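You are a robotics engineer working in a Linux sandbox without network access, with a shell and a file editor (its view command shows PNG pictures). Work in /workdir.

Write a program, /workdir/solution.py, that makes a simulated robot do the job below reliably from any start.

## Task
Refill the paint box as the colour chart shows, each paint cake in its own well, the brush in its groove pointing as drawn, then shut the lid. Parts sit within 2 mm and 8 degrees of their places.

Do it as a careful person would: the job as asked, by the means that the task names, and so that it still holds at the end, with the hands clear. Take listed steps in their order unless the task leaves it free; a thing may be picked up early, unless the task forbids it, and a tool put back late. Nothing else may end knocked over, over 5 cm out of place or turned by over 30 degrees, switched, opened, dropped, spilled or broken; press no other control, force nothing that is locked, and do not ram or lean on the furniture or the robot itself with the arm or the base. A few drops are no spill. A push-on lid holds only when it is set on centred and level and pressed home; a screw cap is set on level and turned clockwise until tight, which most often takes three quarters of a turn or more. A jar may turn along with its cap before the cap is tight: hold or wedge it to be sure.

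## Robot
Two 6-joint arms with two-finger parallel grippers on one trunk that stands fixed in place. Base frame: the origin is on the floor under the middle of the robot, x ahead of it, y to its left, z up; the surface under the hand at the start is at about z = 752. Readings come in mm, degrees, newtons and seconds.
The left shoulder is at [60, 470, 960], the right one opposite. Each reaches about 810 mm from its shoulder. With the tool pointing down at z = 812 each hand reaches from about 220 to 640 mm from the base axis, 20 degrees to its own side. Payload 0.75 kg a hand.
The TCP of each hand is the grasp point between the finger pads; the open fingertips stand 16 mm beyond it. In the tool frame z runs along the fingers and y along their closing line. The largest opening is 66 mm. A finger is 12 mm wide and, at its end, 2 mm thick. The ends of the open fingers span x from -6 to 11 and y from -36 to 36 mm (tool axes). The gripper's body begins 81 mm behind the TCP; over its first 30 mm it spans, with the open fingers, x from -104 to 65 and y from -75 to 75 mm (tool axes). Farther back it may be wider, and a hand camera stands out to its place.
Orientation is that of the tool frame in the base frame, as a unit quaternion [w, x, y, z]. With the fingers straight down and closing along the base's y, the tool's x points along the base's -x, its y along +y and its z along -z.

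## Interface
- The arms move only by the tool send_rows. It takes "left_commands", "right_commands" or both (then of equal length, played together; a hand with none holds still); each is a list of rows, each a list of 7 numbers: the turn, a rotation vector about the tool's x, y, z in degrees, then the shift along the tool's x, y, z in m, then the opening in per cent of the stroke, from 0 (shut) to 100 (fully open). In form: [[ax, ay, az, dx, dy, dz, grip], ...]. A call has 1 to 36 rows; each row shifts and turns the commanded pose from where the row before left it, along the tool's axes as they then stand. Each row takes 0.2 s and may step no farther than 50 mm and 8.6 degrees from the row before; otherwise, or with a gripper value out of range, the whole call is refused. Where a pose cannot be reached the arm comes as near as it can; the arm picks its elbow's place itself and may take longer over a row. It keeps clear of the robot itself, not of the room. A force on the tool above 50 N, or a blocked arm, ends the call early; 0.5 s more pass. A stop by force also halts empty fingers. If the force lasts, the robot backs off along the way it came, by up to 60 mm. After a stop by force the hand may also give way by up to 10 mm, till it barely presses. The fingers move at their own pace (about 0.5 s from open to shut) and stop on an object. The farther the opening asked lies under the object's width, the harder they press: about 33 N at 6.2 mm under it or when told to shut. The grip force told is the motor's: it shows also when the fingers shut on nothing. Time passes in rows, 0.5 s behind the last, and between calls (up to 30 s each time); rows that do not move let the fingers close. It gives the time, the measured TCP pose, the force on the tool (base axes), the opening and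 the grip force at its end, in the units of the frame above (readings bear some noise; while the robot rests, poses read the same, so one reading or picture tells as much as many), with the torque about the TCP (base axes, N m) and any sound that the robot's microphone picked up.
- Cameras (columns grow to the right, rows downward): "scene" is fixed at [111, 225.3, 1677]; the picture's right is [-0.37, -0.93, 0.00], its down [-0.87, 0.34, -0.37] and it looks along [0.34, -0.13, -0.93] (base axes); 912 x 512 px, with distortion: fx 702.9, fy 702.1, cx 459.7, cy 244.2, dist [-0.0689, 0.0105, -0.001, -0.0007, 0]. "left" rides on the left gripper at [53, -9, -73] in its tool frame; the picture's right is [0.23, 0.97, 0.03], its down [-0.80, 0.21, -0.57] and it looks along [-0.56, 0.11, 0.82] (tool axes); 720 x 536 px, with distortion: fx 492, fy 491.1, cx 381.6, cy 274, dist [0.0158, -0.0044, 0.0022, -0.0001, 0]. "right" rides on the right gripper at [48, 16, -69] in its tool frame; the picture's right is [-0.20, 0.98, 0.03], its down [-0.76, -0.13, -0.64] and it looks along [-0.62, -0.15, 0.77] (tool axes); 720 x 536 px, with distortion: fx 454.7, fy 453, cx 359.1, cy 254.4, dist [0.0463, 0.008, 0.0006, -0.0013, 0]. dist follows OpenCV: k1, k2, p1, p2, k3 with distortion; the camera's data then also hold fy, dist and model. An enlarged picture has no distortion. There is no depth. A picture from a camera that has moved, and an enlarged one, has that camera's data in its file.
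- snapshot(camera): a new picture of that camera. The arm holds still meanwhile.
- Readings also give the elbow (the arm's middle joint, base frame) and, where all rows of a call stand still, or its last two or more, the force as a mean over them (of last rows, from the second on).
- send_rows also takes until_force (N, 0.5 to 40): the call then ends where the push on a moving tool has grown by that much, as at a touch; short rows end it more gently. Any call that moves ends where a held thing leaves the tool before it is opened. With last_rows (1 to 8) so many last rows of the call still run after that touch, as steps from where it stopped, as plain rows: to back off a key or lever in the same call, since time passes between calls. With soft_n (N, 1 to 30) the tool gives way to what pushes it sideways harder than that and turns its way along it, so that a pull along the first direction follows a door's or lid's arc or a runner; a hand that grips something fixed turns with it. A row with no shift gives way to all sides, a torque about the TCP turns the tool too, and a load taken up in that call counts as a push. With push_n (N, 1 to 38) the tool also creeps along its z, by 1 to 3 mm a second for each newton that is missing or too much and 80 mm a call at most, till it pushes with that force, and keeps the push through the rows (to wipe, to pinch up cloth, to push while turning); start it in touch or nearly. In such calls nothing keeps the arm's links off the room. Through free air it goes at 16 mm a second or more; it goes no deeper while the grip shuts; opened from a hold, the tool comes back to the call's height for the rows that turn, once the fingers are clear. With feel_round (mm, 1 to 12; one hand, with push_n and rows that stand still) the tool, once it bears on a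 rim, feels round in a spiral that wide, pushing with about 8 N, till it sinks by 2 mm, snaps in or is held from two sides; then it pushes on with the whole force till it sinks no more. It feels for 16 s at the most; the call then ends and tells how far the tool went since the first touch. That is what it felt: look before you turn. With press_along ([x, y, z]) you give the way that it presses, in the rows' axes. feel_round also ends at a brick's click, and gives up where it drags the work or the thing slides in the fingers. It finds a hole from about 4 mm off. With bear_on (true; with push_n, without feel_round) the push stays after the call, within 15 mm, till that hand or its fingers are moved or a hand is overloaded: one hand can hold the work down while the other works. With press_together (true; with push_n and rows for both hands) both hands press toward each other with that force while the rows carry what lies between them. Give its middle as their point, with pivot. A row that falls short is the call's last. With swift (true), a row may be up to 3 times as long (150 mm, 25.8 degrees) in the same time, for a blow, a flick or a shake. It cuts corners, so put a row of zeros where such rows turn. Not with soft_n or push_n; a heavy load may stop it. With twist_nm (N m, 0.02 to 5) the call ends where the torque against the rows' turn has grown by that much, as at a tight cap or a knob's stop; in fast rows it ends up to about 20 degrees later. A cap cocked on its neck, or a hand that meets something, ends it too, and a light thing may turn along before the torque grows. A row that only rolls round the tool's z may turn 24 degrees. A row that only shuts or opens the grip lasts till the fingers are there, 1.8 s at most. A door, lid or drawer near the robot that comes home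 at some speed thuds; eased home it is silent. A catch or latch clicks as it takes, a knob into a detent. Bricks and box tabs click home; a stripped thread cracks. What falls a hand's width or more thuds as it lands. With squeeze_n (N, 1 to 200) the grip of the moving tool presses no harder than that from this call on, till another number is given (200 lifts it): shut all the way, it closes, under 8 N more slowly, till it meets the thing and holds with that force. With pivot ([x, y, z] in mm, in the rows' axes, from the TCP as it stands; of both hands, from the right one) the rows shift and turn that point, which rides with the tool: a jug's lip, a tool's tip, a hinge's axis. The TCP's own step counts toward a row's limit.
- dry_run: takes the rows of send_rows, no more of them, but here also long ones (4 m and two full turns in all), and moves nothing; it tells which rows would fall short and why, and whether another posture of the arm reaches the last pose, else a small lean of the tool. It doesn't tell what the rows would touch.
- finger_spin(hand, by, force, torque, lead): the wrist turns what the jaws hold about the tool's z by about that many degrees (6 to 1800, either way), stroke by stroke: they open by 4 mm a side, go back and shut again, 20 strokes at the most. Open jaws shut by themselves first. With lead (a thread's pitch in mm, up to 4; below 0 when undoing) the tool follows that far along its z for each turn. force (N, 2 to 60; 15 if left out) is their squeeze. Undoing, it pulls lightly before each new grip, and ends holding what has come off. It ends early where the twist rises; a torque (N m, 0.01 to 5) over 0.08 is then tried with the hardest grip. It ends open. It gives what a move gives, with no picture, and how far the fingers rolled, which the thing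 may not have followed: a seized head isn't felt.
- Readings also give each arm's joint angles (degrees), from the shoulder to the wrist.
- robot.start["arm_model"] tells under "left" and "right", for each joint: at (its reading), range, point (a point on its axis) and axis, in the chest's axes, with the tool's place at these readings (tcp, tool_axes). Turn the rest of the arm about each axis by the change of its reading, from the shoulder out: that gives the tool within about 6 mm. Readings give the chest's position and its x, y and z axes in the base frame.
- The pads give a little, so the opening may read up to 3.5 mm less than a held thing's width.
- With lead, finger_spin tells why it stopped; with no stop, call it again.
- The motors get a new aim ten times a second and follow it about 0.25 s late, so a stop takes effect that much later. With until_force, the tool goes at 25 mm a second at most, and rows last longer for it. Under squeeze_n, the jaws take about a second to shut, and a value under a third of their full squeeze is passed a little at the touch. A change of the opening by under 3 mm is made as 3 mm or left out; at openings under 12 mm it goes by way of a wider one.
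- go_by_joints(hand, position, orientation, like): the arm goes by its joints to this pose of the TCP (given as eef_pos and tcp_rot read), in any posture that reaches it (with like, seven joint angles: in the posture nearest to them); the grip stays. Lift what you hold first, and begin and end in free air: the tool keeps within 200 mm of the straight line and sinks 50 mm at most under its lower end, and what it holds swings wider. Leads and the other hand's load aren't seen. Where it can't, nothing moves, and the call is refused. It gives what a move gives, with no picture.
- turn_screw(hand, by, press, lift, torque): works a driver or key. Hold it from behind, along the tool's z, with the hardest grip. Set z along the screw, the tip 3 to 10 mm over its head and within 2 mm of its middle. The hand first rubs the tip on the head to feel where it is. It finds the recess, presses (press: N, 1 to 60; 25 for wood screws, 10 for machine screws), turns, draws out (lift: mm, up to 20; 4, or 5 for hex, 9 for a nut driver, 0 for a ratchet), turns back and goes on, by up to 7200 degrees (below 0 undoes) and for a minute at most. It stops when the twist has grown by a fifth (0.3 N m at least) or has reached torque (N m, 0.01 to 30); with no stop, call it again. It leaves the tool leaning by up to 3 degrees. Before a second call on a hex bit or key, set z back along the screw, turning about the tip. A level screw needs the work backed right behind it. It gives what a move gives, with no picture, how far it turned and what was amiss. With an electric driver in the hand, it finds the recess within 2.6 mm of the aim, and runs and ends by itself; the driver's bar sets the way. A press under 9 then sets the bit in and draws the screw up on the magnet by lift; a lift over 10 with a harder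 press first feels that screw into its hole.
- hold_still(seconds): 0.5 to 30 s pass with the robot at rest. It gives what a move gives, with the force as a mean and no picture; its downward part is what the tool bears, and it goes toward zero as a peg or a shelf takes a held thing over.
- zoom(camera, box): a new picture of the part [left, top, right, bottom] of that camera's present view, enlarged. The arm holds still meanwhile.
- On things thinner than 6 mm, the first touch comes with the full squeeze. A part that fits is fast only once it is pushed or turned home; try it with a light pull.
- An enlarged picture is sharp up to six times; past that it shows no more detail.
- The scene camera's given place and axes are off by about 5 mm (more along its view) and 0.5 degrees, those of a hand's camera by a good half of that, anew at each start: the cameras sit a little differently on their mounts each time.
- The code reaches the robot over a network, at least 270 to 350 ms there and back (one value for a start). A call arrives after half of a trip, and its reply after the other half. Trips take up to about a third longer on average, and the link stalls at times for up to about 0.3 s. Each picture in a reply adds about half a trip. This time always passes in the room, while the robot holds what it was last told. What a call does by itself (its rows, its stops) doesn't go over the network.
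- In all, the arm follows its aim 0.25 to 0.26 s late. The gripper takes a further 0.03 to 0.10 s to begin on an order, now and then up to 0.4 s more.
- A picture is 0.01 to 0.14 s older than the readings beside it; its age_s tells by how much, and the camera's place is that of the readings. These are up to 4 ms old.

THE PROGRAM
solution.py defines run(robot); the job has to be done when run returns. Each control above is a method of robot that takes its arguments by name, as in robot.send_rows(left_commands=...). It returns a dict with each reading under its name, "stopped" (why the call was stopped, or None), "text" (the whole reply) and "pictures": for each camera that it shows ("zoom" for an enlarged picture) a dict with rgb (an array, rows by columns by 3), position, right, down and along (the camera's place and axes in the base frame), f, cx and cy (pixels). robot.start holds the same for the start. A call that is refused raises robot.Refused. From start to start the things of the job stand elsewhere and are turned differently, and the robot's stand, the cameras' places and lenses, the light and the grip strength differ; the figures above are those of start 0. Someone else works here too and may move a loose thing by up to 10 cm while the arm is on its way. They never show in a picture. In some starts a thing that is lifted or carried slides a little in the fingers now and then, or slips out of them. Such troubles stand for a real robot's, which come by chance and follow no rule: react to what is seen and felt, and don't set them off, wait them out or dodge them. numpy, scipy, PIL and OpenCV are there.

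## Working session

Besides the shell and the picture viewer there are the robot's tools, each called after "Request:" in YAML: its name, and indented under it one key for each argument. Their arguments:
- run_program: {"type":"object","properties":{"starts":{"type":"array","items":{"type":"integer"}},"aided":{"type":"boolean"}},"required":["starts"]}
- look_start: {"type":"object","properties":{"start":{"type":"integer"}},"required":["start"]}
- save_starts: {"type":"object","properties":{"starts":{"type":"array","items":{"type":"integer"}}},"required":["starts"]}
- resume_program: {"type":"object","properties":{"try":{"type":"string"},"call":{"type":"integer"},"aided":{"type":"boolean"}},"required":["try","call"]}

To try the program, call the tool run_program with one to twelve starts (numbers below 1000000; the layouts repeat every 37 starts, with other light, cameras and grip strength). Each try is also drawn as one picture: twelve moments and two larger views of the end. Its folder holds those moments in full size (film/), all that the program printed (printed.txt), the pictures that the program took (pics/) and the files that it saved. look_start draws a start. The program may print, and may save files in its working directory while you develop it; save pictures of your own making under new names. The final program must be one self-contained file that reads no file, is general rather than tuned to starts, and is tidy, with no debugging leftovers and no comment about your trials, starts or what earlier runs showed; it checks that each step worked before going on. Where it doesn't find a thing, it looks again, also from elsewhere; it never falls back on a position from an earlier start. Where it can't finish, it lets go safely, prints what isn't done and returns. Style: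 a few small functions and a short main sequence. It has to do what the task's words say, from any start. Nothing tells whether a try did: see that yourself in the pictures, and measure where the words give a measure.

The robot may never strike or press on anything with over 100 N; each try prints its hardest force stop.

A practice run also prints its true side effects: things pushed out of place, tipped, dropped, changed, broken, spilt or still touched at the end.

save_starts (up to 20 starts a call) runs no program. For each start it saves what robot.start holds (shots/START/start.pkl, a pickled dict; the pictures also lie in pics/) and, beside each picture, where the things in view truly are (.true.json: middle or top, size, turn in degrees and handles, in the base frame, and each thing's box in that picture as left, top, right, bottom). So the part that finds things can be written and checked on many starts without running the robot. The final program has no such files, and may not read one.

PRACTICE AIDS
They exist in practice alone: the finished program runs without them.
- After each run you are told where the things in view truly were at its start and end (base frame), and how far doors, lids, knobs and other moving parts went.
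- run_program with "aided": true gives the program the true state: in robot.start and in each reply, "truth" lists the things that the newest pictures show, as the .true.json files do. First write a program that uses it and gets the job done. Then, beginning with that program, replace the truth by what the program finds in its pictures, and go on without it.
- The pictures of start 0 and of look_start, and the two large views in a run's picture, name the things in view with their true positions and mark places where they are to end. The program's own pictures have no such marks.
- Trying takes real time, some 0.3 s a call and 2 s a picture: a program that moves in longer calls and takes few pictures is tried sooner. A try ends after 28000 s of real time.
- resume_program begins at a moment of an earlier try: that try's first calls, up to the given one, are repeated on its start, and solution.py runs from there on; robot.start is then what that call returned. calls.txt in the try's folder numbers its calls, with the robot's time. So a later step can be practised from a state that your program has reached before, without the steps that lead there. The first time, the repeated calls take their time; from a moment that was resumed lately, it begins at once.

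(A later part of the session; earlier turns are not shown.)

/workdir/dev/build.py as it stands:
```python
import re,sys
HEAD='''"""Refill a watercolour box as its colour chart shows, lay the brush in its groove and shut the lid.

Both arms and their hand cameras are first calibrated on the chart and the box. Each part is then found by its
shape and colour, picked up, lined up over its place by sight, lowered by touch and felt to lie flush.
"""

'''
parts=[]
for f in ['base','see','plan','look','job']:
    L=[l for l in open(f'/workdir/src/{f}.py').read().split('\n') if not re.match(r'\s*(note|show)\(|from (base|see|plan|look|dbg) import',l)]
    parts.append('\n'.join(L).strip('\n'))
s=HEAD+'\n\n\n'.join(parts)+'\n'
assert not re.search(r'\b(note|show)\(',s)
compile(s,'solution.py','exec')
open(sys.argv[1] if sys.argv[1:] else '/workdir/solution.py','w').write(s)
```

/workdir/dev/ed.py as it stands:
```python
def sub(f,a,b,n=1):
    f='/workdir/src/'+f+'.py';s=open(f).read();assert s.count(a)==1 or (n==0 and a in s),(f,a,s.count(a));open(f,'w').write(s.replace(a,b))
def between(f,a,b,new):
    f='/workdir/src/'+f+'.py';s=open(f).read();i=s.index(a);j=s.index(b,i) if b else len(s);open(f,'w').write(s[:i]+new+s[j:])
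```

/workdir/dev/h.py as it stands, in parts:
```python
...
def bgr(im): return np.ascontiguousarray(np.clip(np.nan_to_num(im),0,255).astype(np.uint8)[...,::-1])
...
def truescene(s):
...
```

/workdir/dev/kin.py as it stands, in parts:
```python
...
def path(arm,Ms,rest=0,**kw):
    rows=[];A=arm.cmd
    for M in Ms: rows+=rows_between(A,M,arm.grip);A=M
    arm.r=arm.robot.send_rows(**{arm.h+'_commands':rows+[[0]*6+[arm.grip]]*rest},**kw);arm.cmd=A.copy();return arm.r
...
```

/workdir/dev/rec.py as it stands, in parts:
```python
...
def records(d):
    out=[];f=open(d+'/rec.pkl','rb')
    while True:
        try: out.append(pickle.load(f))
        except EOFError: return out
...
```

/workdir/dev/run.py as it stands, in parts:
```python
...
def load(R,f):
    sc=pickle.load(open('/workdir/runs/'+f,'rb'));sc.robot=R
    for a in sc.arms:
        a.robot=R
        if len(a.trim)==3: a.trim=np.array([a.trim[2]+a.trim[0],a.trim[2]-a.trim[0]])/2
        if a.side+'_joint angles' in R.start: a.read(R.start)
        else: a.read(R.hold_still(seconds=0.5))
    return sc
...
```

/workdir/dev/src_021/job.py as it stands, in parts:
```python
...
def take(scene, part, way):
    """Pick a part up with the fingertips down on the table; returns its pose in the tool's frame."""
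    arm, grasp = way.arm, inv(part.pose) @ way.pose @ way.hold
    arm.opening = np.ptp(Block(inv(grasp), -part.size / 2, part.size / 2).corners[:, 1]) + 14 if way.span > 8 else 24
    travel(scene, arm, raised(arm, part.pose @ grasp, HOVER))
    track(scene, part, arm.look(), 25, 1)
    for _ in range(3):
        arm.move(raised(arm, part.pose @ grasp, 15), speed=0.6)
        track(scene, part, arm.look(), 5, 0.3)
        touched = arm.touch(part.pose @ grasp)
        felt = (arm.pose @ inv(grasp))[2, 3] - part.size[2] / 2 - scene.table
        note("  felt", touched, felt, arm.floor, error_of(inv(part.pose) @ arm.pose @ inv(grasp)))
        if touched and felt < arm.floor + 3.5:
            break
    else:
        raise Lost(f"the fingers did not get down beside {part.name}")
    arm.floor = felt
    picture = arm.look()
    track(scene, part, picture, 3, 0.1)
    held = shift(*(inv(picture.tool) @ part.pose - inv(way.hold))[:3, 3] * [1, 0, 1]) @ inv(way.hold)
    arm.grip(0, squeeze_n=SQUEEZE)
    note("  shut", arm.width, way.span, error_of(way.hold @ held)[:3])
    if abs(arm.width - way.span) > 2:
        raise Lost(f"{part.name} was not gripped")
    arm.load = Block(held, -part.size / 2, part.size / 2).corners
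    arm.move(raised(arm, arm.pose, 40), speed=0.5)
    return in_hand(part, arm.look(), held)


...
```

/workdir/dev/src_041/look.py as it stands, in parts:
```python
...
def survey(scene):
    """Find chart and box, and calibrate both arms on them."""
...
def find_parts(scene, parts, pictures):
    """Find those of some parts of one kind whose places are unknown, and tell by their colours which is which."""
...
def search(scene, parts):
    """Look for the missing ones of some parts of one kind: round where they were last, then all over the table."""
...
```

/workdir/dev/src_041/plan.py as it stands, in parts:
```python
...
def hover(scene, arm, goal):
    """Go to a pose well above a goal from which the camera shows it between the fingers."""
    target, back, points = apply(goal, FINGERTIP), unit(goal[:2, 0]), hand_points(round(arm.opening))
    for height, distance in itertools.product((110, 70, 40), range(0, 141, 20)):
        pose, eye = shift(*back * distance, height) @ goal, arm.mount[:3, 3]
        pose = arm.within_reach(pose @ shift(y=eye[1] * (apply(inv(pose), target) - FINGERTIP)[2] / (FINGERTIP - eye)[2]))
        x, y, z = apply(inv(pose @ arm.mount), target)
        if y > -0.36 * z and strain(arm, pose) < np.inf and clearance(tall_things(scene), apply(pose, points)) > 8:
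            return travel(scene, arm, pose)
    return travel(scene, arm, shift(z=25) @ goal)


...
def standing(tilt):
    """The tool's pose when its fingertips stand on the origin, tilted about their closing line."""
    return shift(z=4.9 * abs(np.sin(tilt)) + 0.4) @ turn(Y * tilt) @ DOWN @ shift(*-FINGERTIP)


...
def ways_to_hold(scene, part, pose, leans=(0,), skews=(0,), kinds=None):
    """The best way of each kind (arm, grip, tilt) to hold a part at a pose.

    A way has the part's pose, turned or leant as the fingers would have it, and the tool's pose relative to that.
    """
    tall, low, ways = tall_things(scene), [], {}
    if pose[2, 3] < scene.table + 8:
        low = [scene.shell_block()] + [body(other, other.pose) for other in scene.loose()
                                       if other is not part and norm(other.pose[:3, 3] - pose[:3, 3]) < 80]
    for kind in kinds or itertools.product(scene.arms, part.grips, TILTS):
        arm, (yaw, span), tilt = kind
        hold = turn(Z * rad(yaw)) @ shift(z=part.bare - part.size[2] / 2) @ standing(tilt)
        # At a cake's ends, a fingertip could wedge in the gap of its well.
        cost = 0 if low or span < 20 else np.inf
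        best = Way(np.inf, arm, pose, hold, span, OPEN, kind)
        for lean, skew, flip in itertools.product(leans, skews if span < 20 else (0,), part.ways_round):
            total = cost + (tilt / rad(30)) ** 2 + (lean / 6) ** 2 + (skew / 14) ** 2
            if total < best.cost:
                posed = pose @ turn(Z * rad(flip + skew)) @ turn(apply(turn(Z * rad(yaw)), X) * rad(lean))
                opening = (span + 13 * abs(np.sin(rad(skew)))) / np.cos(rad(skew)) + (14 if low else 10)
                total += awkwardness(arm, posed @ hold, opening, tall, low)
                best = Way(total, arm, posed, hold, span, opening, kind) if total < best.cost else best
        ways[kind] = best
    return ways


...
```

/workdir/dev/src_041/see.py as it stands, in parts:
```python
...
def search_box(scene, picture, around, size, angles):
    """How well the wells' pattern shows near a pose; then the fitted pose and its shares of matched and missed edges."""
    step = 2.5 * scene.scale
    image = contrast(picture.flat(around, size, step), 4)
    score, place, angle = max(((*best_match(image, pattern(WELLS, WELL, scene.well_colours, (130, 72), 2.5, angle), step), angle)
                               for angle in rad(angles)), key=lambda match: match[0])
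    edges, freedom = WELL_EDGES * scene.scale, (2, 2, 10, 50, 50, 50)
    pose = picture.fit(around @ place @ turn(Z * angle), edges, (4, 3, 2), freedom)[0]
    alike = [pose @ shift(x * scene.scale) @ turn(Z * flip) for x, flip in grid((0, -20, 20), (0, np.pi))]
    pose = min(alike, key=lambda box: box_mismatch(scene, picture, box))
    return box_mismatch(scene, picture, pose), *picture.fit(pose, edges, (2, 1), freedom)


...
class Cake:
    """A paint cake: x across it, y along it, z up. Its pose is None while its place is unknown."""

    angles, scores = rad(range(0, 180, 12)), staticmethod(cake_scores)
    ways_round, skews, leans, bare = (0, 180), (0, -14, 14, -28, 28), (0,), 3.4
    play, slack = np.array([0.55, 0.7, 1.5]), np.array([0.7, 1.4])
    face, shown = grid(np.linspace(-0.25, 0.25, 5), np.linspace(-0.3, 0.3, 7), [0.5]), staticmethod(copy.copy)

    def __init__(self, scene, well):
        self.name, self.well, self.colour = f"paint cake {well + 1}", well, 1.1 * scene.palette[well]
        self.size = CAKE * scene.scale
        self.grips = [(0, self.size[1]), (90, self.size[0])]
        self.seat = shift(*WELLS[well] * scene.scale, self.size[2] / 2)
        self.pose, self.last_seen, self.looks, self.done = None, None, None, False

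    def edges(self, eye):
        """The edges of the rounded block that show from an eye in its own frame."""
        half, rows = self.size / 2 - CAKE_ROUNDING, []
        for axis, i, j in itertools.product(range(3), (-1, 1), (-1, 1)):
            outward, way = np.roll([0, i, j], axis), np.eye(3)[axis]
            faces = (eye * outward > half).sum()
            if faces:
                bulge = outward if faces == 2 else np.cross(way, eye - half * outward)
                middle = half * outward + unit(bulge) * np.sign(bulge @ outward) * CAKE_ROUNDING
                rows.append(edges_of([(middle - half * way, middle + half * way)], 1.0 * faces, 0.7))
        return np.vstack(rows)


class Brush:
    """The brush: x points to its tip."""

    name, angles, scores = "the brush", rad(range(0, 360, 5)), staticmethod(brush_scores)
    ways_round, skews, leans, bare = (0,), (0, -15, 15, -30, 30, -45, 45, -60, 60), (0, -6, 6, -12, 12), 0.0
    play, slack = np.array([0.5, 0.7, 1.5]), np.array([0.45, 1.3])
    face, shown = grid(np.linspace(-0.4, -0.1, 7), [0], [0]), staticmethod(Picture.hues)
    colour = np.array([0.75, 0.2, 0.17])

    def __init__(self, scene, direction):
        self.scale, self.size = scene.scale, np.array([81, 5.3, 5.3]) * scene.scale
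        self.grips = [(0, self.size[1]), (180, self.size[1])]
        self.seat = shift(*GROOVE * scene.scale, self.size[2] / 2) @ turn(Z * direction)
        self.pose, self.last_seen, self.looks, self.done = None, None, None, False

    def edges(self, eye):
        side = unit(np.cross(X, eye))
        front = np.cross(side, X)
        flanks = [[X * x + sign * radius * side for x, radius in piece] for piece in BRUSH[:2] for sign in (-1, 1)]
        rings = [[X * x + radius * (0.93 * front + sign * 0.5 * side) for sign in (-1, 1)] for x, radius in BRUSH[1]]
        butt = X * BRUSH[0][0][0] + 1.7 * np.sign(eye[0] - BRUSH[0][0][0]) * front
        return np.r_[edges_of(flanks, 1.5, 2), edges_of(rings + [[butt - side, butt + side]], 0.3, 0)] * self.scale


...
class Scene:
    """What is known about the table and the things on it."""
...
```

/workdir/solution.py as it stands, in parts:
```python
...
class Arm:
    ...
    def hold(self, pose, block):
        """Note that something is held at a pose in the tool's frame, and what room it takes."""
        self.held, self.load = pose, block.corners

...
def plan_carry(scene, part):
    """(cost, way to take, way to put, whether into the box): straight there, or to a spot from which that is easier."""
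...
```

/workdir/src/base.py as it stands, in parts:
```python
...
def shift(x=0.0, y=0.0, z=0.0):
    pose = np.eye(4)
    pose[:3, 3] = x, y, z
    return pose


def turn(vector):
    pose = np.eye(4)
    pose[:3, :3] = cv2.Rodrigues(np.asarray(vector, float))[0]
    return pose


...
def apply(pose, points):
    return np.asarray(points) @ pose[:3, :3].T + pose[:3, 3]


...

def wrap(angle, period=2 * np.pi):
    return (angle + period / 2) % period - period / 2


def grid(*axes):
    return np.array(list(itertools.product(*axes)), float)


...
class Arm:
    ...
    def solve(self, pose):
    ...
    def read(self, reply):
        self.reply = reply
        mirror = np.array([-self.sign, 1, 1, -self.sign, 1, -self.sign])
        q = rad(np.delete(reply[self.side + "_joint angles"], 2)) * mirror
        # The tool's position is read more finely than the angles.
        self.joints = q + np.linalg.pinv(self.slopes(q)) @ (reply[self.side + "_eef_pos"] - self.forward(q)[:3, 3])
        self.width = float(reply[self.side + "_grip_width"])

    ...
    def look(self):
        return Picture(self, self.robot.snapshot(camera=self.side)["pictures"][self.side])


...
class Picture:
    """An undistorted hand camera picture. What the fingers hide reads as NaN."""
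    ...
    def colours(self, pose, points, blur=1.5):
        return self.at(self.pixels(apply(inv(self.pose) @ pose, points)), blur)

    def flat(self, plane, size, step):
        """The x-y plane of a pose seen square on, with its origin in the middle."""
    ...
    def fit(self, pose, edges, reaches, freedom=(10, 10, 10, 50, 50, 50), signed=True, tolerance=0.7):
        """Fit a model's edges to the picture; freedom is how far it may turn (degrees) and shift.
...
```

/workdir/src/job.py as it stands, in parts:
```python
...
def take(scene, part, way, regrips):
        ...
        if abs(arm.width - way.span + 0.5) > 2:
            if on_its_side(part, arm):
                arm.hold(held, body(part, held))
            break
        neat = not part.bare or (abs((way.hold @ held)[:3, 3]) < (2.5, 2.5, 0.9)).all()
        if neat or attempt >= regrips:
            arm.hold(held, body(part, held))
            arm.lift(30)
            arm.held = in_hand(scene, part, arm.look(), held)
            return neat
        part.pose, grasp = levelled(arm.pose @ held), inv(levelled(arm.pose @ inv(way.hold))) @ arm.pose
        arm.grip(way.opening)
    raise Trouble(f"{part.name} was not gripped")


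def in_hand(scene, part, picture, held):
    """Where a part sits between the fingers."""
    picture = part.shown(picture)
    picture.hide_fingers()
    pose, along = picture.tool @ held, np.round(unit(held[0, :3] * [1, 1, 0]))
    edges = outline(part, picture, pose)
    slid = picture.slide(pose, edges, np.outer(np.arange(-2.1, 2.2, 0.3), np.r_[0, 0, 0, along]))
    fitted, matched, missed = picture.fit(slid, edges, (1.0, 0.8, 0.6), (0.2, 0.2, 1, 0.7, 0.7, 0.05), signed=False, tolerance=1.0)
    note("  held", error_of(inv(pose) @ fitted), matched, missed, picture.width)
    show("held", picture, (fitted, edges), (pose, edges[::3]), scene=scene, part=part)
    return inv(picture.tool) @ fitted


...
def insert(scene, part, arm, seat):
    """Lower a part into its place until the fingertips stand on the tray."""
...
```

View /workdir/v.png

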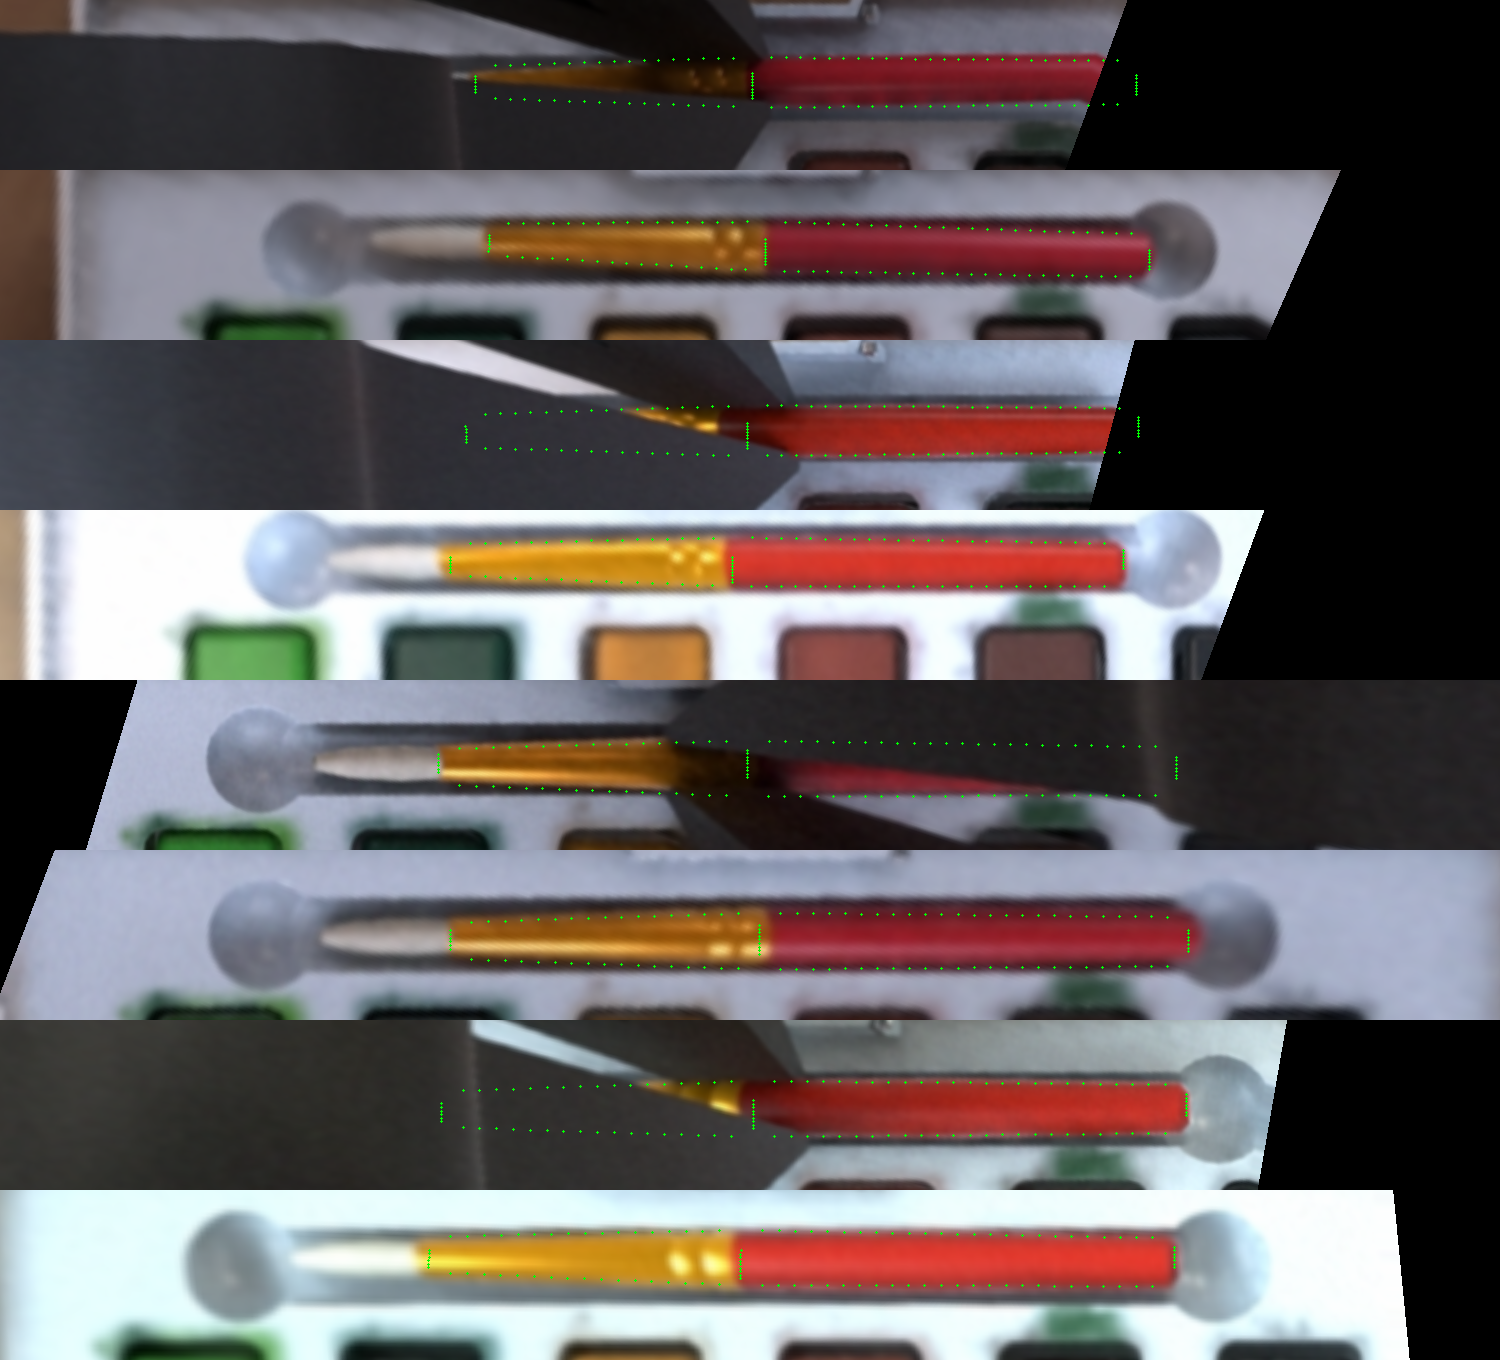

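```bash
cd /workdir; cat > /tmp/e.py <<'E'
import sys;sys.path.insert(0,'dev')
from ed import *
between('base','def wrap(','def grid','')
sub('see','    score, place, angle = max(((*best','    _, place, angle = max(((*best')
sub('see','\n                               for angle in rad(angles))','\n                           for angle in rad(angles))')
sub('plan','x, y, z = apply(inv(pose @ arm.mount), target)','_, y, z = apply(inv(pose @ arm.mount), target)')
sub('job','in_hand(scene, part','in_hand(part',0)
sub('job','fitted, matched, missed = picture.fit(slid, edges, (1.0, 0.8, 0.6), (0.2, 0.2, 1, 0.7, 0.7, 0.05), signed=False, tolerance=1.0)','fitted = picture.fit(slid, edges, (1.0, 0.8, 0.6), (0.2, 0.2, 1, 0.7, 0.7, 0.05), signed=False, tolerance=1.0)[0]')
sub('job','@ fitted), matched, missed, picture.width)','@ fitted), picture.width)')
sub('job','(pose, edges[::3]), scene=scene, part=part)','(pose, edges[::3]))')
sub('plan','hold = turn(Z * rad(yaw)) @ shift(z=part.bare - part.size[2] / 2) @ standing(tilt)','hold = shift(part.handle, 0, part.bare - part.size[2] / 2) @ turn(Z * rad(yaw)) @ standing(tilt)')
sub('see','''    ways_round, skews, leans, bare = (0, 180), (0, -14, 14, -28, 28), (0,), 3.4
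''','''    ways_round, skews, leans = (0, 180), (0, -14, 14, -28, 28), (0,)
    handle, bare = 0.0, 3.4  # where along x it is held, and how much of it stays below the fingertips
''')
sub('see','''    ways_round, skews, leans, bare = (0,), (0, -15, 15, -30, 30, -45, 45, -60, 60), (0, -6, 6, -12, 12), 0.0
''','''    ways_round, skews, leans = (0,), (0, -15, 15, -30, 30, -45, 45, -60, 60), (0, -6, 6, -12, 12)
    handle, bare = -6.0, 0.0
''')
E
python /tmp/e.py; cat > t70.py <<'E'
import sys;sys.path.insert(0,'dev')
from h import *
for d in ['041_start64','036_start27','041_start149','036_start36','041_start181','041_start163']:
    L=open('runs/'+d+'/log.txt').read().split('\n');n=int([l for l in L if 'PRESSED' in l][-1].split()[0]);sc=pickle.load(open(f'runs/{d}/scene_full.pkl','rb'));u=sc.box[:3,0]
    R=[r for r in rec.records('runs/'+d) if not isinstance(r[2],str)];o=None;out=[]
    for name,kw,r in R[n-1:n+13]:
        if 'left_eef_pos' not in r: continue
        T={t['name']:t for t in r['truth']};b=T.get('pocket paintbrush');p=np.array(r['left_eef_pos']);o=p if o is None else o
        out.append('%s w%.0f t%.1f/%.0f b%s'%('P' if 'push_n' in kw else name[0],r['left_grip_width'],(p-o)@u,(p-o)[2],'%.1f'%((np.array(b['centre'])-T['watercolour paint box']['centre'])@u) if b and 'watercolour paint box' in T else '?'))
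    print(d,' | '.join(out))
E
python t70.py
```

```text
041_start64 P w4 t0.0/0 b-0.8 | g w4 t-0.1/0 b-0.8 | s w4 t0.6/-0 b0.1 | s w13 t0.1/-0 b0.6 | s w13 t-0.5/13 b0.1 | s w13 t-0.1/14 b0.1 | s w0 t-0.4/13 b0.1 | s w0 t0.3/7 b0.1 | P w0 t0.5/0 b0.6 | g w0 t0.8/0 b2.0 | s w0 t-0.0/30 b0.6 | s w66 t-12.8/70 b0.6
036_start27 P w4 t0.0/0 b-0.7 | g w4 t0.8/0 b0.1 | s w4 t0.8/0 b0.1 | s w13 t-0.5/0 b-0.7 | s w13 t-0.8/14 b-0.7 | s w13 t-0.5/14 b-0.7 | s w0 t-0.2/14 b-0.7 | s w0 t-1.0/6 b-0.7 | P w0 t0.7/1 b1.2 | g w0 t1.4/1 b2.0 | s w0 t0.6/29 b0.6 | s w66 t-11.4/72 b0.6
041_start149 P w4 t0.0/0 b0.4 | g w4 t0.0/0 b0.4 | s w4 t0.0/0 b0.4 | s w12 t-0.1/0 b0.4 | s w12 t-0.7/14 b0.4 | s w12 t-0.5/14 b0.4 | s w0 t-0.5/14 b0.4 | s w0 t-0.8/8 b0.4 | P w0 t-0.9/1 b0.4 | g w0 t-1.0/1 b0.4 | s w0 t-0.5/31 b-0.0 | s w66 t-6.3/61 b-0.0
036_start36 P w4 t0.0/0 b-0.2 | g w4 t-0.1/0 b-0.7 | s w4 t0.3/0 b-0.2 | s w13 t0.4/0 b0.3 | s w13 t-0.3/12 b-0.2 | s w13 t1.1/13 b-0.2 | s w0 t0.5/13 b-0.2 | s w0 t0.5/7 b-0.2 | P w0 t0.8/1 b0.3 | g w0 t1.1/1 b0.3 | s w0 t-0.7/29 b1.2 | s w66 t-2.8/66 b1.2
041_start181 P w4 t0.0/0 b-0.7 | g w4 t0.8/0 b0.6 | s w4 t-0.2/0 b-0.7 | s w12 t-1.2/0 b-0.9 | s w12 t-1.9/15 b-0.9 | s w12 t-2.6/15 b-0.9 | s w0 t-1.5/14 b-0.9 | s w0 t-0.7/8 b-0.9 | P w0 t-0.9/0 b-0.9 | g w0 t0.1/0 b-0.9 | s w0 t-0.6/30 b-1.9 | s w66 t10.1/58 b-1.9
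041_start163 P w4 t0.0/0 b-2.5 | g w4 t0.1/0 b-2.5 | s w4 t0.1/0 b-2.5 | s w13 t0.7/0 b-2.1 | s w13 t0.3/14 b-2.1 | s w13 t0.5/14 b-2.1 | s w0 t0.8/14 b-2.1 | s w0 t0.7/7 b-2.1 | P w0 t0.3/-0 b-2.1 | g w0 t0.9/-0 b-2.1 | s w0 t-0.1/29 b-2.1 | s w66 t8.0/69 b-2.1
```

```bash
cd /workdir; python dev/build.py; cp -r src dev/src_043; cp solution.py dev/solution_043.py; python - <<'E'
import sys;sys.path.insert(0,'/workdir/dev')
from h import *
for s in (10,19,0):
    sc=truescene(s);sc.home=sc.box[:2,3];b=sc.parts[-1];c,t,p,home=plan_carry(sc,b);print(s,c,home,t.hold[:3,3])
E
```

```text
Traceback (most recent call last):
  File "<stdin>", line 4, in <module>
  File "/workdir/dev/h.py", line 13, in truescene
    sc=Scene(R);t=rec.layout(s);b=t['watercolour paint box'];c=t['colour chart']
                                                               ~^^^^^^^^^^^^^^^^
KeyError: 'colour chart'
```

Request:
run_program:
  starts: [370,372,373,374,375,377]

```text
start 370: the program ran to its end; ended at 1477 s after 742 calls; force stops 0; side effects: none; picture: runs/043_start370/film.png
truly, at the start (base frame, mm): watercolour paint box middle [426.0, 161.0, 760.0], turned 90.0 degrees; light green paint cake middle [401.0, -178.0, 755.0], turned 24.0 degrees; white paint cake middle [497.0, -190.0, 755.0], turned 103.0 degrees; dark green paint cake middle [459.0, 47.0, 755.0], turned 137.0 degrees; yellow paint cake middle [505.0, -104.0, 755.0], turned -171.0 degrees; ochre paint cake middle [440.0, -68.0, 755.0], turned -35.0 degrees; scarlet paint cake middle [468.0, -31.0, 755.0], turned -170.0 degrees; light brown paint cake middle [560.0, -160.0, 755.0], turned -20.0 degrees; crimson paint cake middle [469.0, -147.0, 755.0], turned -115.0 degrees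; dark brown paint cake middle [397.0, 37.0, 755.0], turned 93.0 degrees; bright blue paint cake middle [425.0, -25.0, 755.0], turned 43.0 degrees; black paint cake middle [394.0, -83.0, 755.0], turned 33.0 degrees; dark blue paint cake middle [560.0, -97.0, 755.0], turned 78.0 degrees; pocket paintbrush middle [435.0, 306.0, 754.0], turned 12.0 degrees; paint box lid middle [499.0, 161.0, 805.0], turned to 122.0 degrees (shut 0.0, open 122.0); colour chart middle [643.0, 163.0, 887.0], turned -88.0 degrees
truly, at the end (base frame, mm): watercolour paint box middle [432.0, 153.0, 760.0], turned 90.0 degrees; paint box lid middle [430.0, 153.0, 773.0], turned to -0.0 degrees (shut 0.0, open 122.0); bauble card middle [640.0, 556.0, 752.0], turned -82.0 degrees
truly, parts that move: paint box lid turns from 0 (shut) to 122 (open) degrees: 122 at the start, -0 to 122 on the way, -0 at the end
Trying again: paint cake 6 is not where it was

start 372: the program ran to its end; ended at 1386 s after 711 calls; force stops 0; side effects: none; picture: runs/043_start372/film.png
truly, at the start (base frame, mm): watercolour paint box middle [399.0, 229.0, 761.0], turned 5.0 degrees; light green paint cake middle [477.0, -86.0, 756.0], turned -150.0 degrees; white paint cake middle [453.0, -38.0, 756.0], turned 178.0 degrees; dark green paint cake middle [404.0, -116.0, 756.0], turned 27.0 degrees; yellow paint cake middle [497.0, -6.0, 756.0], turned 7.0 degrees; ochre paint cake middle [502.0, 108.0, 756.0], turned 47.0 degrees; scarlet paint cake middle [384.0, 4.0, 756.0], turned 91.0 degrees; light brown paint cake middle [451.0, 17.0, 756.0], turned -172.0 degrees; crimson paint cake middle [520.0, -87.0, 756.0], turned -180.0 degrees; dark brown paint cake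 middle [366.0, 105.0, 756.0], turned 167.0 degrees; bright blue paint cake middle [566.0, -18.0, 756.0], turned 1.0 degrees; black paint cake middle [443.0, 77.0, 756.0], turned -155.0 degrees; dark blue paint cake middle [381.0, -33.0, 756.0], turned -91.0 degrees; pocket paintbrush middle [402.0, 526.0, 754.0], turned 51.0 degrees; paint box lid middle [407.0, 151.0, 810.0], turned to 122.0 degrees (shut 0.0, open 122.0); colour chart middle [605.0, 263.0, 887.0], turned -82.0 degrees
truly, at the end (base frame, mm): watercolour paint box middle [395.0, 234.0, 761.0], turned 6.0 degrees; paint box lid middle [395.0, 237.0, 775.0], turned to -0.0 degrees (shut 0.0, open 122.0); colour chart middle [605.0, 263.0, 887.0], turned -82.0 degrees; felt pen middle [624.0, 513.0, 759.0], turned -84.0 degrees; bauble card middle [571.0, 645.0, 752.0], turned -85.0 degrees; pencil middle [640.0, 545.0, 756.0], turned 11.0 degrees
truly, parts that move: paint box lid turns from 0 (shut) to 122 (open) degrees: 122 at the start, -0 to 122 on the way, -0 at the end
Trying again: paint cake 12 is not where it was

start 373: the program ran to its end; ended at 1601 s after 820 calls; force stops 0; side effects: none; picture: runs/043_start373/film.png
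truly, at the start (base frame, mm): watercolour paint box middle [366.0, 128.0, 753.0], turned 79.0 degrees; light green paint cake middle [321.0, -223.0, 748.0], turned -162.0 degrees; white paint cake middle [447.0, -246.0, 748.0], turned 102.0 degrees; dark green paint cake middle [269.0, -159.0, 748.0], turned 60.0 degrees; yellow paint cake middle [459.0, -179.0, 748.0], turned 153.0 degrees; ochre paint cake middle [392.0, -93.0, 748.0], turned -75.0 degrees; scarlet paint cake middle [346.0, -20.0, 748.0], turned -161.0 degrees; light brown paint cake middle [318.0, -158.0, 748.0], turned 134.0 degrees; crimson paint cake middle [403.0, -127.0, 748.0], turned -106.0 degrees; dark brown paint cake middle [309.0, -111.0, 748.0], turned -163.0 degrees; bright blue paint cake middle [362.0, -244.0, 748.0], turned -114.0 degrees; black paint cake middle [368.0, -141.0, 748.0], turned 40.0 degrees; dark blue paint cake middle [347.0, -67.0, 748.0], turned 13.0 degrees; pocket paintbrush middle [431.0, 294.0, 746.0], turned -20.0 degrees; paint box lid middle [438.0, 114.0, 799.0], turned to 122.0 degrees (shut 0.0, open 122.0); colour chart middle [554.0, 61.0, 879.0], turned -95.0 degrees
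truly, at the end (base frame, mm): watercolour paint box middle [365.0, 124.0, 753.0], turned 78.0 degrees; rinsing bowl middle [509.0, -526.0, 773.0], turned -66.0 degrees; sponge middle [523.0, -366.0, 762.0]; bauble card middle [560.0, 467.0, 745.0], turned -53.0 degrees; paint box lid middle [362.0, 125.0, 766.0], turned to -0.0 degrees (shut 0.0, open 122.0); plain gift card middle [625.0, 587.0, 745.0], turned -100.0 degrees; round paintbrush middle [712.0, -436.0, 841.0], turned -118.0 degrees
truly, parts that move: paint box lid turns from 0 (shut) to 122 (open) degrees: 122 at the start, -0 to 122 on the way, -0 at the end
Trying again: paint cake 6 was not gripped
Trying again: paint cake 4 is not where it was

start 374: the program ran to its end; ended at 1426 s after 754 calls; force stops 0; side effects: none; picture: runs/043_start374/film.png
truly, at the start (base frame, mm): watercolour paint box middle [384.0, 328.0, 751.0], turned -6.0 degrees; light green paint cake middle [471.0, 104.0, 746.0], turned -159.0 degrees; white paint cake middle [500.0, 150.0, 746.0], turned 160.0 degrees; dark green paint cake middle [409.0, 21.0, 746.0], turned -54.0 degrees; yellow paint cake middle [542.0, 32.0, 746.0], turned -174.0 degrees; ochre paint cake middle [352.0, 158.0, 746.0], turned -158.0 degrees; scarlet paint cake middle [428.0, 94.0, 746.0], turned -161.0 degrees; light brown paint cake middle [425.0, -18.0, 746.0], turned 14.0 degrees; crimson paint cake middle [565.0, -49.0, 746.0], turned -180.0 degrees; dark brown paint cake middle [485.0, 33.0, 746.0], turned 61.0 degrees; bright blue paint cake middle [386.0, 119.0, 746.0], turned -22.0 degrees; black paint cake middle [455.0, 160.0, 746.0], turned -2.0 degrees; dark blue paint cake middle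 [489.0, -13.0, 746.0], turned 83.0 degrees; pocket paintbrush middle [274.0, 528.0, 745.0], turned 129.0 degrees; paint box lid middle [376.0, 254.0, 797.0], turned to 122.0 degrees (shut 0.0, open 122.0); colour chart middle [594.0, 333.0, 878.0], turned -75.0 degrees
truly, at the end (base frame, mm): watercolour paint box middle [381.0, 330.0, 751.0], turned -5.0 degrees; paint box lid middle [381.0, 333.0, 764.0], turned to -0.0 degrees (shut 0.0, open 122.0); colour chart middle [594.0, 333.0, 878.0], turned -75.0 degrees; felt pen middle [584.0, 584.0, 749.0], turned -77.0 degrees; bauble card middle [492.0, 726.0, 743.0], turned -85.0 degrees; pencil middle [578.0, 638.0, 747.0], turned 15.0 degrees
truly, parts that move: paint box lid turns from 0 (shut) to 122 (open) degrees: 122 at the start, -0 to 122 on the way, -0 at the end
Trying again: paint cake 2 was not gripped

start 375: the program ran to its end; ended at 1491 s after 772 calls; force stops 0; side effects: none; picture: runs/043_start375/film.png
truly, at the start (base frame, mm): watercolour paint box middle [533.0, 167.0, 760.0], turned 91.0 degrees; light green paint cake middle [518.0, -117.0, 755.0], turned 135.0 degrees; white paint cake middle [398.0, -106.0, 755.0], turned -171.0 degrees; dark green paint cake middle [483.0, -51.0, 755.0], turned 26.0 degrees; yellow paint cake middle [389.0, -185.0, 755.0], turned -41.0 degrees; ochre paint cake middle [509.0, -239.0, 755.0], turned -18.0 degrees; scarlet paint cake middle [432.0, -94.0, 755.0], turned 156.0 degrees; light brown paint cake middle [551.0, -55.0, 755.0], turned -153.0 degrees; crimson paint cake middle [541.0, -163.0, 755.0], turned 126.0 degrees; dark brown paint cake middle [470.0, -202.0, 755.0], turned 12.0 degrees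; bright blue paint cake middle [420.0, -26.0, 755.0], turned -56.0 degrees; black paint cake middle [428.0, 39.0, 755.0], turned 64.0 degrees; dark blue paint cake middle [461.0, -156.0, 755.0], turned -19.0 degrees; pocket paintbrush middle [527.0, 341.0, 754.0], turned 24.0 degrees; paint box lid middle [610.0, 169.0, 808.0], turned to 122.0 degrees (shut 0.0, open 122.0); colour chart middle [715.0, 71.0, 886.0], turned -105.0 degrees
truly, at the end (base frame, mm): watercolour paint box middle [540.0, 161.0, 760.0], turned 92.0 degrees; rinsing bowl middle [558.0, -553.0, 782.0], turned -152.0 degrees; sponge middle [625.0, -381.0, 768.0]
truly, parts that move: paint box lid turns from 0 (shut) to 122 (open) degrees: 122 at the start, -0 to 122 on the way, -0 at the end

start 377: the program ran to its end; ended at 1279 s after 652 calls; force stops 0; side effects: none; picture: runs/043_start377/film.png
truly, at the start (base frame, mm): watercolour paint box middle [305.0, 38.0, 763.0], turned 81.0 degrees; light green paint cake middle [270.0, -204.0, 758.0], turned 171.0 degrees; white paint cake middle [349.0, -255.0, 758.0], turned 62.0 degrees; dark green paint cake middle [299.0, -289.0, 758.0], turned -117.0 degrees; yellow paint cake middle [201.0, -247.0, 758.0], turned 115.0 degrees; ochre paint cake middle [229.0, -157.0, 758.0], turned 166.0 degrees; scarlet paint cake middle [232.0, -92.0, 758.0], turned -170.0 degrees; light brown paint cake middle [323.0, -71.0, 758.0], turned 17.0 degrees; crimson paint cake middle [302.0, -229.0, 758.0], turned -24.0 degrees; dark brown paint cake middle [338.0, -146.0, 758.0], turned -162.0 degrees; bright blue paint cake middle [276.0, -70.0, 758.0], turned 170.0 degrees; black paint cake middle [287.0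, -126.0, 758.0], turned 177.0 degrees; dark blue paint cake middle [349.0, -209.0, 758.0], turned -115.0 degrees; pocket paintbrush middle [376.0, 319.0, 757.0], turned 105.0 degrees; paint box lid middle [380.0, 26.0, 811.0], turned to 122.0 degrees (shut 0.0, open 122.0); colour chart middle [512.0, 27.0, 890.0], turned -98.0 degrees
truly, at the end (base frame, mm): watercolour paint box middle [306.0, 45.0, 763.0], turned 81.0 degrees; light green paint cake middle [302.0, 98.0, 766.0], turned 81.0 degrees; white paint cake middle [335.0, 93.0, 766.0], turned -99.0 degrees; dark green paint cake middle [299.0, 78.0, 766.0], turned 81.0 degrees; yellow paint cake middle [332.0, 72.0, 766.0], turned -99.0 degrees; ochre paint cake middle [295.0, 57.0, 766.0], turned -99.0 degrees; scarlet paint cake middle [328.0, 52.0, 766.0], turned 81.0 degrees; light brown paint cake middle [323.0, -71.0, 758.0], turned 17.0 degrees; crimson paint cake middle [325.0, 32.0, 766.0], turned -99.0 degrees; dark brown paint cake middle [289.0, 16.0, 766.0], turned 81.0 degrees; bright blue paint cake middle [322.0, 11.0, 766.0], turned 81.0 degrees; black paint cake middle [286.0, -5.0, 766.0], turned 81.0 degrees; dark blue paint cake middle [318.0, -10.0, 766.0], turned 80.0 degrees; pocket paintbrush middle [271.0, 50.0, 769.0], turned 81.0 degrees; rinsing bowl middle [432.0, -587.0, 786.0], turned -116.0 degrees; sponge middle [484.0, -393.0, 772.0]
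truly, parts that move: paint box lid turns from 0 (shut) to 122 (open) degrees: 122 at the start, 122 to 122 on the way, 122 at the end
Not done: the lid stays open without paint cake 10
```

```bash
cd /workdir; ls runs/043_start377/pics | sed -n 7,14p; cat runs/043_start377/pics/$(ls runs/043_start377/pics | grep json | sed -n 6p) | tr -d ' \n' | cut -c1-700; echo; sed -n 3,6p runs/043_start377/calls.txt | cut -c1-200
```

```text
006_left.json
006_left.png
008_left.json
008_left.png
011_left.json
011_left.png
014_left.json
014_left.png
{"position":[201.0,55.5,1089.5],"right":[-0.3966,0.9177,-0.0243],"down":[0.6292,0.2911,0.7207],"along":[0.6684,0.2706,-0.6928],"f":414.3,"cx":375.2,"cy":262.9,"fy":414.2,"dist":[0.0373,0.0162,-0.0002,-0.0001,0],"model":"radial","age_s":0.02}

3 4.6 s go_by_joints
4 8.6 s send_rows
5 8.9 s snapshot
6 12.3 s send_rows
```

```bash
cd /workdir; cat > dev/off.py <<'E'
from h import *
import json,look,plan
def shots(run):
    fs=sorted(glob.glob(f'/workdir/runs/{run}/pics/*.json'),key=lambda f:int(os.path.basename(f).split('_')[0]))
    return [f for f in fs if 'true' not in f]
def data(f): return dict(json.load(open(f)),rgb=cv2.imread(f[:-4]+'png')[...,::-1].copy())
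def side(f): return f[:-5].split('_')[-1]
def num(f): return int(os.path.basename(f).split('_')[0])
class Fake:
    class Refused(Exception): pass
    def __init__(s,run):
        fs=shots(run);s.start=pickle.load(open('/workdir/shots/0/start.pkl','rb'));s.start['pictures']={side(f):data(f) for f in fs if num(f)==0}
        s.files=[f for f in fs if num(f)];s.k=0
    def snapshot(s,camera):
        f=s.files[s.k];s.k+=1;assert side(f)==camera,(f,camera);return dict(pictures={camera:data(f)})
def fake_travel(scene,arm,goal): scene.busy=arm;arm.joints=arm.solve(goal)-arm.offset
look.travel=fake_travel
def surveyed(run):
    F=Fake(run);sc=Scene(F);survey(sc);return F,sc
def pic(sc,f): return Picture(sc.arms[side(f)=='right'],data(f))
E
cat > t71.py <<'E'
import sys;sys.path.insert(0,'dev')
from off import *
F,sc=surveyed('043_start377');cakes,brush=sc.parts[:-1],sc.parts[-1:]
ol=look.likely_places
def lp(*a):
    L=list(ol(*a));print('places',[p[:2,3].round().astype(int).tolist() for p in L]);return L
look.likely_places=lp
try: find_parts(sc,brush,sc.pictures);find_parts(sc,cakes,sc.pictures);search(sc,cakes)
except AssertionError as e: print(e)
ims=[];P=shift(323,-71,sc.table+3.7)
for f in F.files[:60]:
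    p=pic(sc,f)
    if np.isfinite(p.colours(P,grid((-15,15),(-15,15),[0]))).all():
        im=bgr(p.flat(P,(100,100),.5));cv2.putText(im,'%d %s %.0f'%(num(f),side(f)[0],norm((p.pose-P)[:3,3])),(3,15),0,.5,(0,255,0));ims.append(im)
ims+=[0*ims[0]]*(-len(ims)%7);cv2.imwrite('v.png',np.vstack([np.hstack(ims[i:i+7]) for i in range(0,len(ims),7)]))
E
python t71.py | grep -v ^found | cut -c1-420
```

```text
Traceback (most recent call last):
  File "/workdir/t71.py", line 3, in <module>
    F,sc=surveyed('043_start377');cakes,brush=sc.parts[:-1],sc.parts[-1:]
         ~~~~~~~~^^^^^^^^^^^^^^^^
  File "/workdir/dev/off.py", line 19, in surveyed
    F=Fake(run);sc=Scene(F);survey(sc);return F,sc
                            ~~~~~~^^^^
  File "/workdir/src/look.py", line 59, in survey
    scene.calibrate(chart_sightings(scene, scene.pictures, True))
    ~~~~~~~~~~~~~~~^^^^^^^^^^^^^^^^^^^^^^^^^^^^^^^^^^^^^^^^^^^^^^
  File "/workdir/src/see.py", line 342, in calibrate
    misses(robust_fit(misses, start, spread, (5, 3, 2, 1, 0.5, 0.5, 0.4, 0.4)))
           ~~~~~~~~~~^^^^^^^^^^^^^^^^^^^^^^^^^^^^^^^^^^^^^^^^^^^^^^^^^^^^^^^^^
  File "/workdir/src/base.py", line 105, in robust_fit
    miss = misses(x)
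  File "/workdir/src/see.py", line 337, in misses
    return np.concatenate([(apply(picture.pose, apply(view, corners[kind]) * sizes[kind])
           ~~~~~~~~~~~~~~^^^^^^^^^^^^^^^^^^^^^^^^^^^^^^^^^^^^^^^^^^^^^^^^^^^^^^^^^^^^^^^^
ValueError: need at least one array to concatenate
```

View /workdir/v.png

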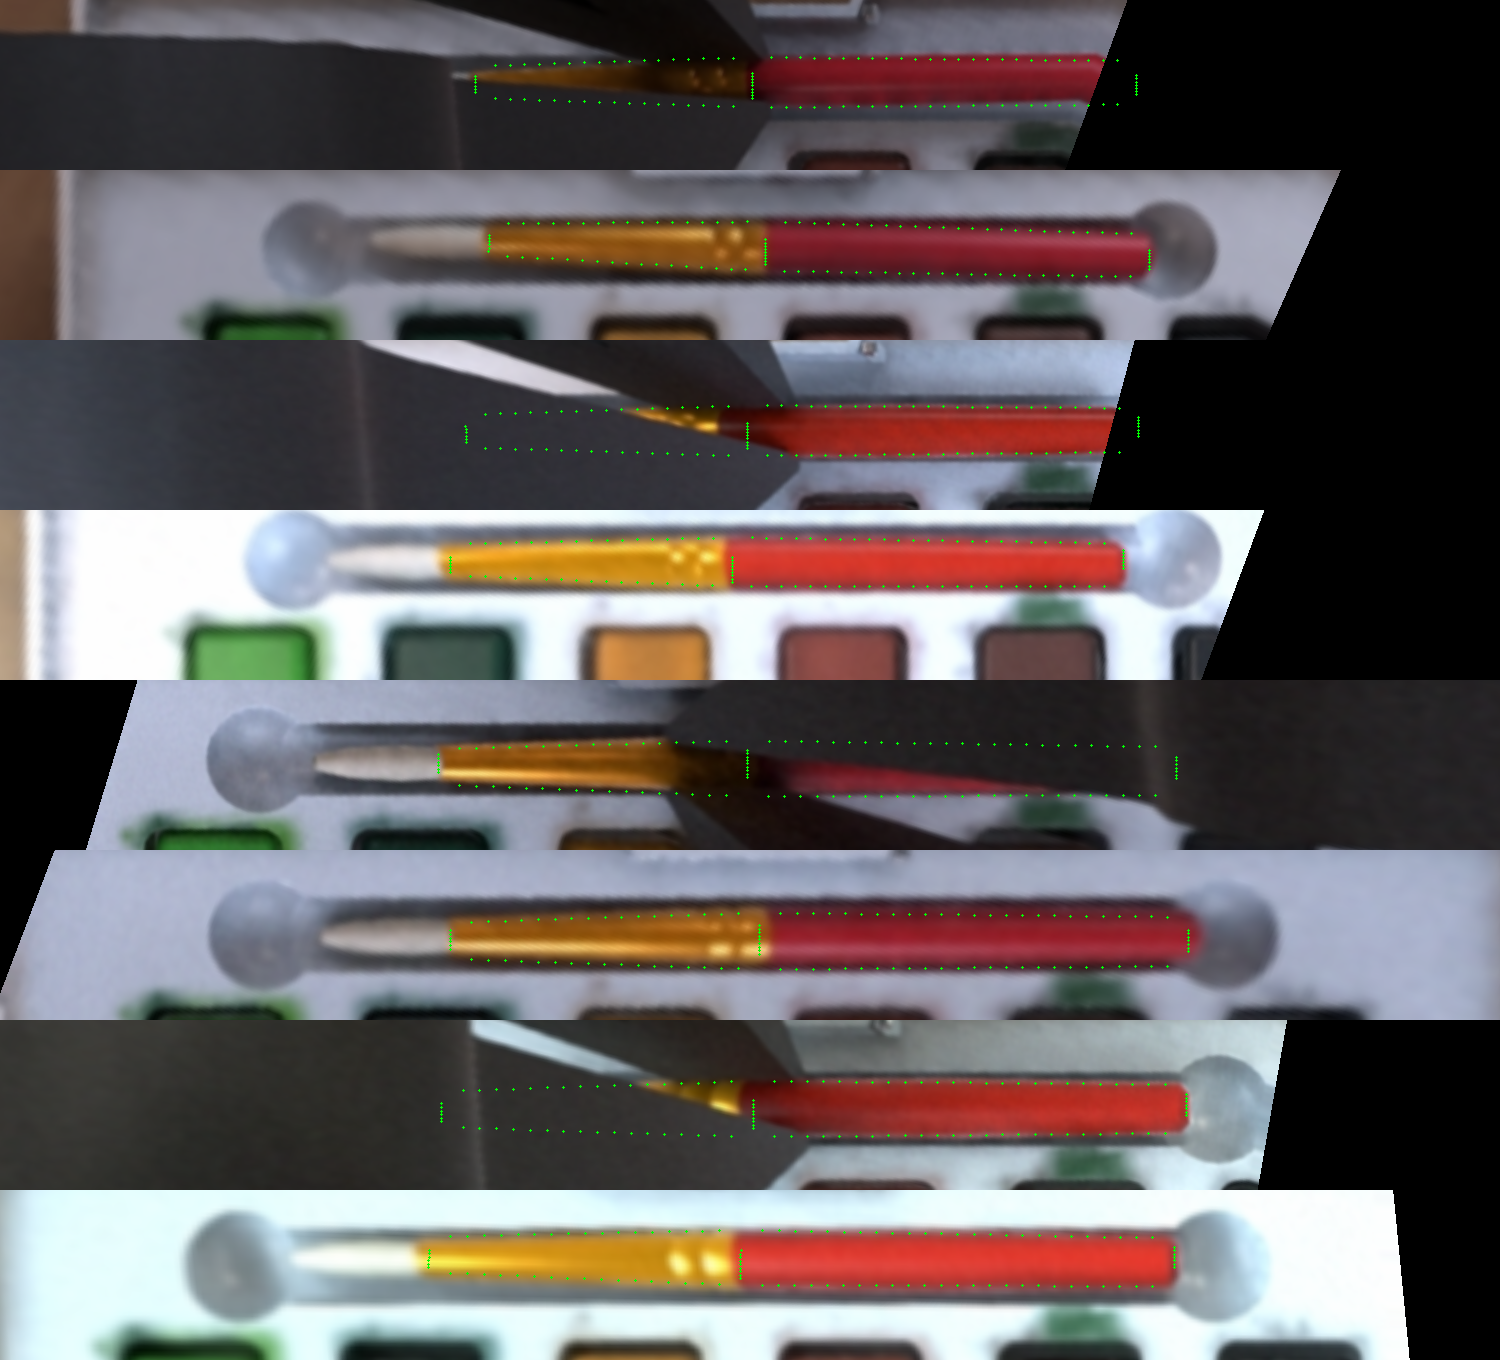

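Request:
save_starts:
  starts: [370,372,373,374,375,377]

```text
shots/370: start.pkl, pics/000_scene.true.json, pics/000_right.true.json, pics/000_left.true.json
shots/372: start.pkl, pics/000_scene.true.json, pics/000_right.true.json, pics/000_left.true.json
shots/373: start.pkl, pics/000_scene.true.json, pics/000_right.true.json, pics/000_left.true.json
shots/374: start.pkl, pics/000_scene.true.json, pics/000_right.true.json, pics/000_left.true.json
shots/375: start.pkl, pics/000_scene.true.json, pics/000_right.true.json, pics/000_left.true.json
shots/377: start.pkl, pics/000_scene.true.json, pics/000_right.true.json, pics/000_left.true.json
```

```bash
cd /workdir; sed -i "s#open('/workdir/shots/0/start.pkl','rb')#open('/workdir/shots/%s/start.pkl'%run.split('start')[1],'rb')#" dev/off.py; rm v.png; python t71.py | grep -v ^found | cut -c1-420
```

```text
brush drawn 0 39
survey 1.04
places [[381, 313], [384, 298], [378, 328], [230, -132], [389, 283], [393, 269], [229, -146], [394, 254], [232, -117], [231, -93], [226, -166], [372, 341], [225, -180], [227, -72], [206, -248], [408, 254], [308, -211], [387, 241], [376, 355], [508, 346]]
matched 1.00
candidate [381.09 311.56 757.70] 0.83 0.01 0.04 0.41
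places [[231, -94], [287, -130], [347, -263], [275, -75], [346, -212], [266, -206], [228, -160], [200, -248], [511, 387], [362, -464], [299, -231], [298, -286], [386, 292], [337, -149], [341, -249], [379, 325], [525, 430], [382, 308], [284, -286]]
matched 0.92
candidate [231.18 -94.87 761.53] 0.88 0.03 0.18 0.18
matched 0.75
candidate [285.70 -130.49 759.84] 1.04 0.03 0.06 0.06
matched 0.82
candidate [344.58 -260.48 761.94] 1.20 0.04 0.07 0.07
matched 0.78
candidate [275.49 -73.93 759.91] 1.16 0.15 0.22 0.22
matched 0.83
candidate [345.07 -214.39 761.28] 1.19 0.03 0.10 0.10
matched 0.94
candidate [266.70 -207.93 761.08] 0.79 0.04 0.17 0.17
matched 0.90
candidate [227.51 -160.25 760.41] 0.50 0.04 0.07 0.07
matched 0.92
candidate [196.77 -249.97 761.63] 1.54 0.10 0.21 0.21
matched 0.52
candidate [537.42 365.41 760.54] 0.08 0.06 0.14 0.14
matched 0.26
matched 0.70
candidate [298.13 -233.56 761.11] 0.77 0.04 0.15 0.15
matched 0.73
candidate [293.36 -293.69 760.95] 0.89 0.05 0.12 0.12
matched 0.66
candidate [335.49 -151.36 760.84] 0.45 0.03 0.03 0.03
matched 0.33
candidate [531.94 449.29 760.54] 0.03 0.01 0.03 0.03
places [[285, -130], [266, -207], [231, -94], [296, -294], [198, -248], [228, -162], [298, -233], [273, -74], [346, -212], [347, -261], [519, 384], [389, 280], [519, 414], [385, 295], [335, -149], [378, 323], [512, 398]]
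matched 0.56
candidate [518.09 384.15 760.50] 0.03 0.03 0.04 0.04
matched 0.33
candidate [526.38 433.39 760.49] 0.02 0.01 0.02 0.02
matched 0.45
candidate [513.12 394.42 760.63] 0.03 0.01 0.03 0.03
```

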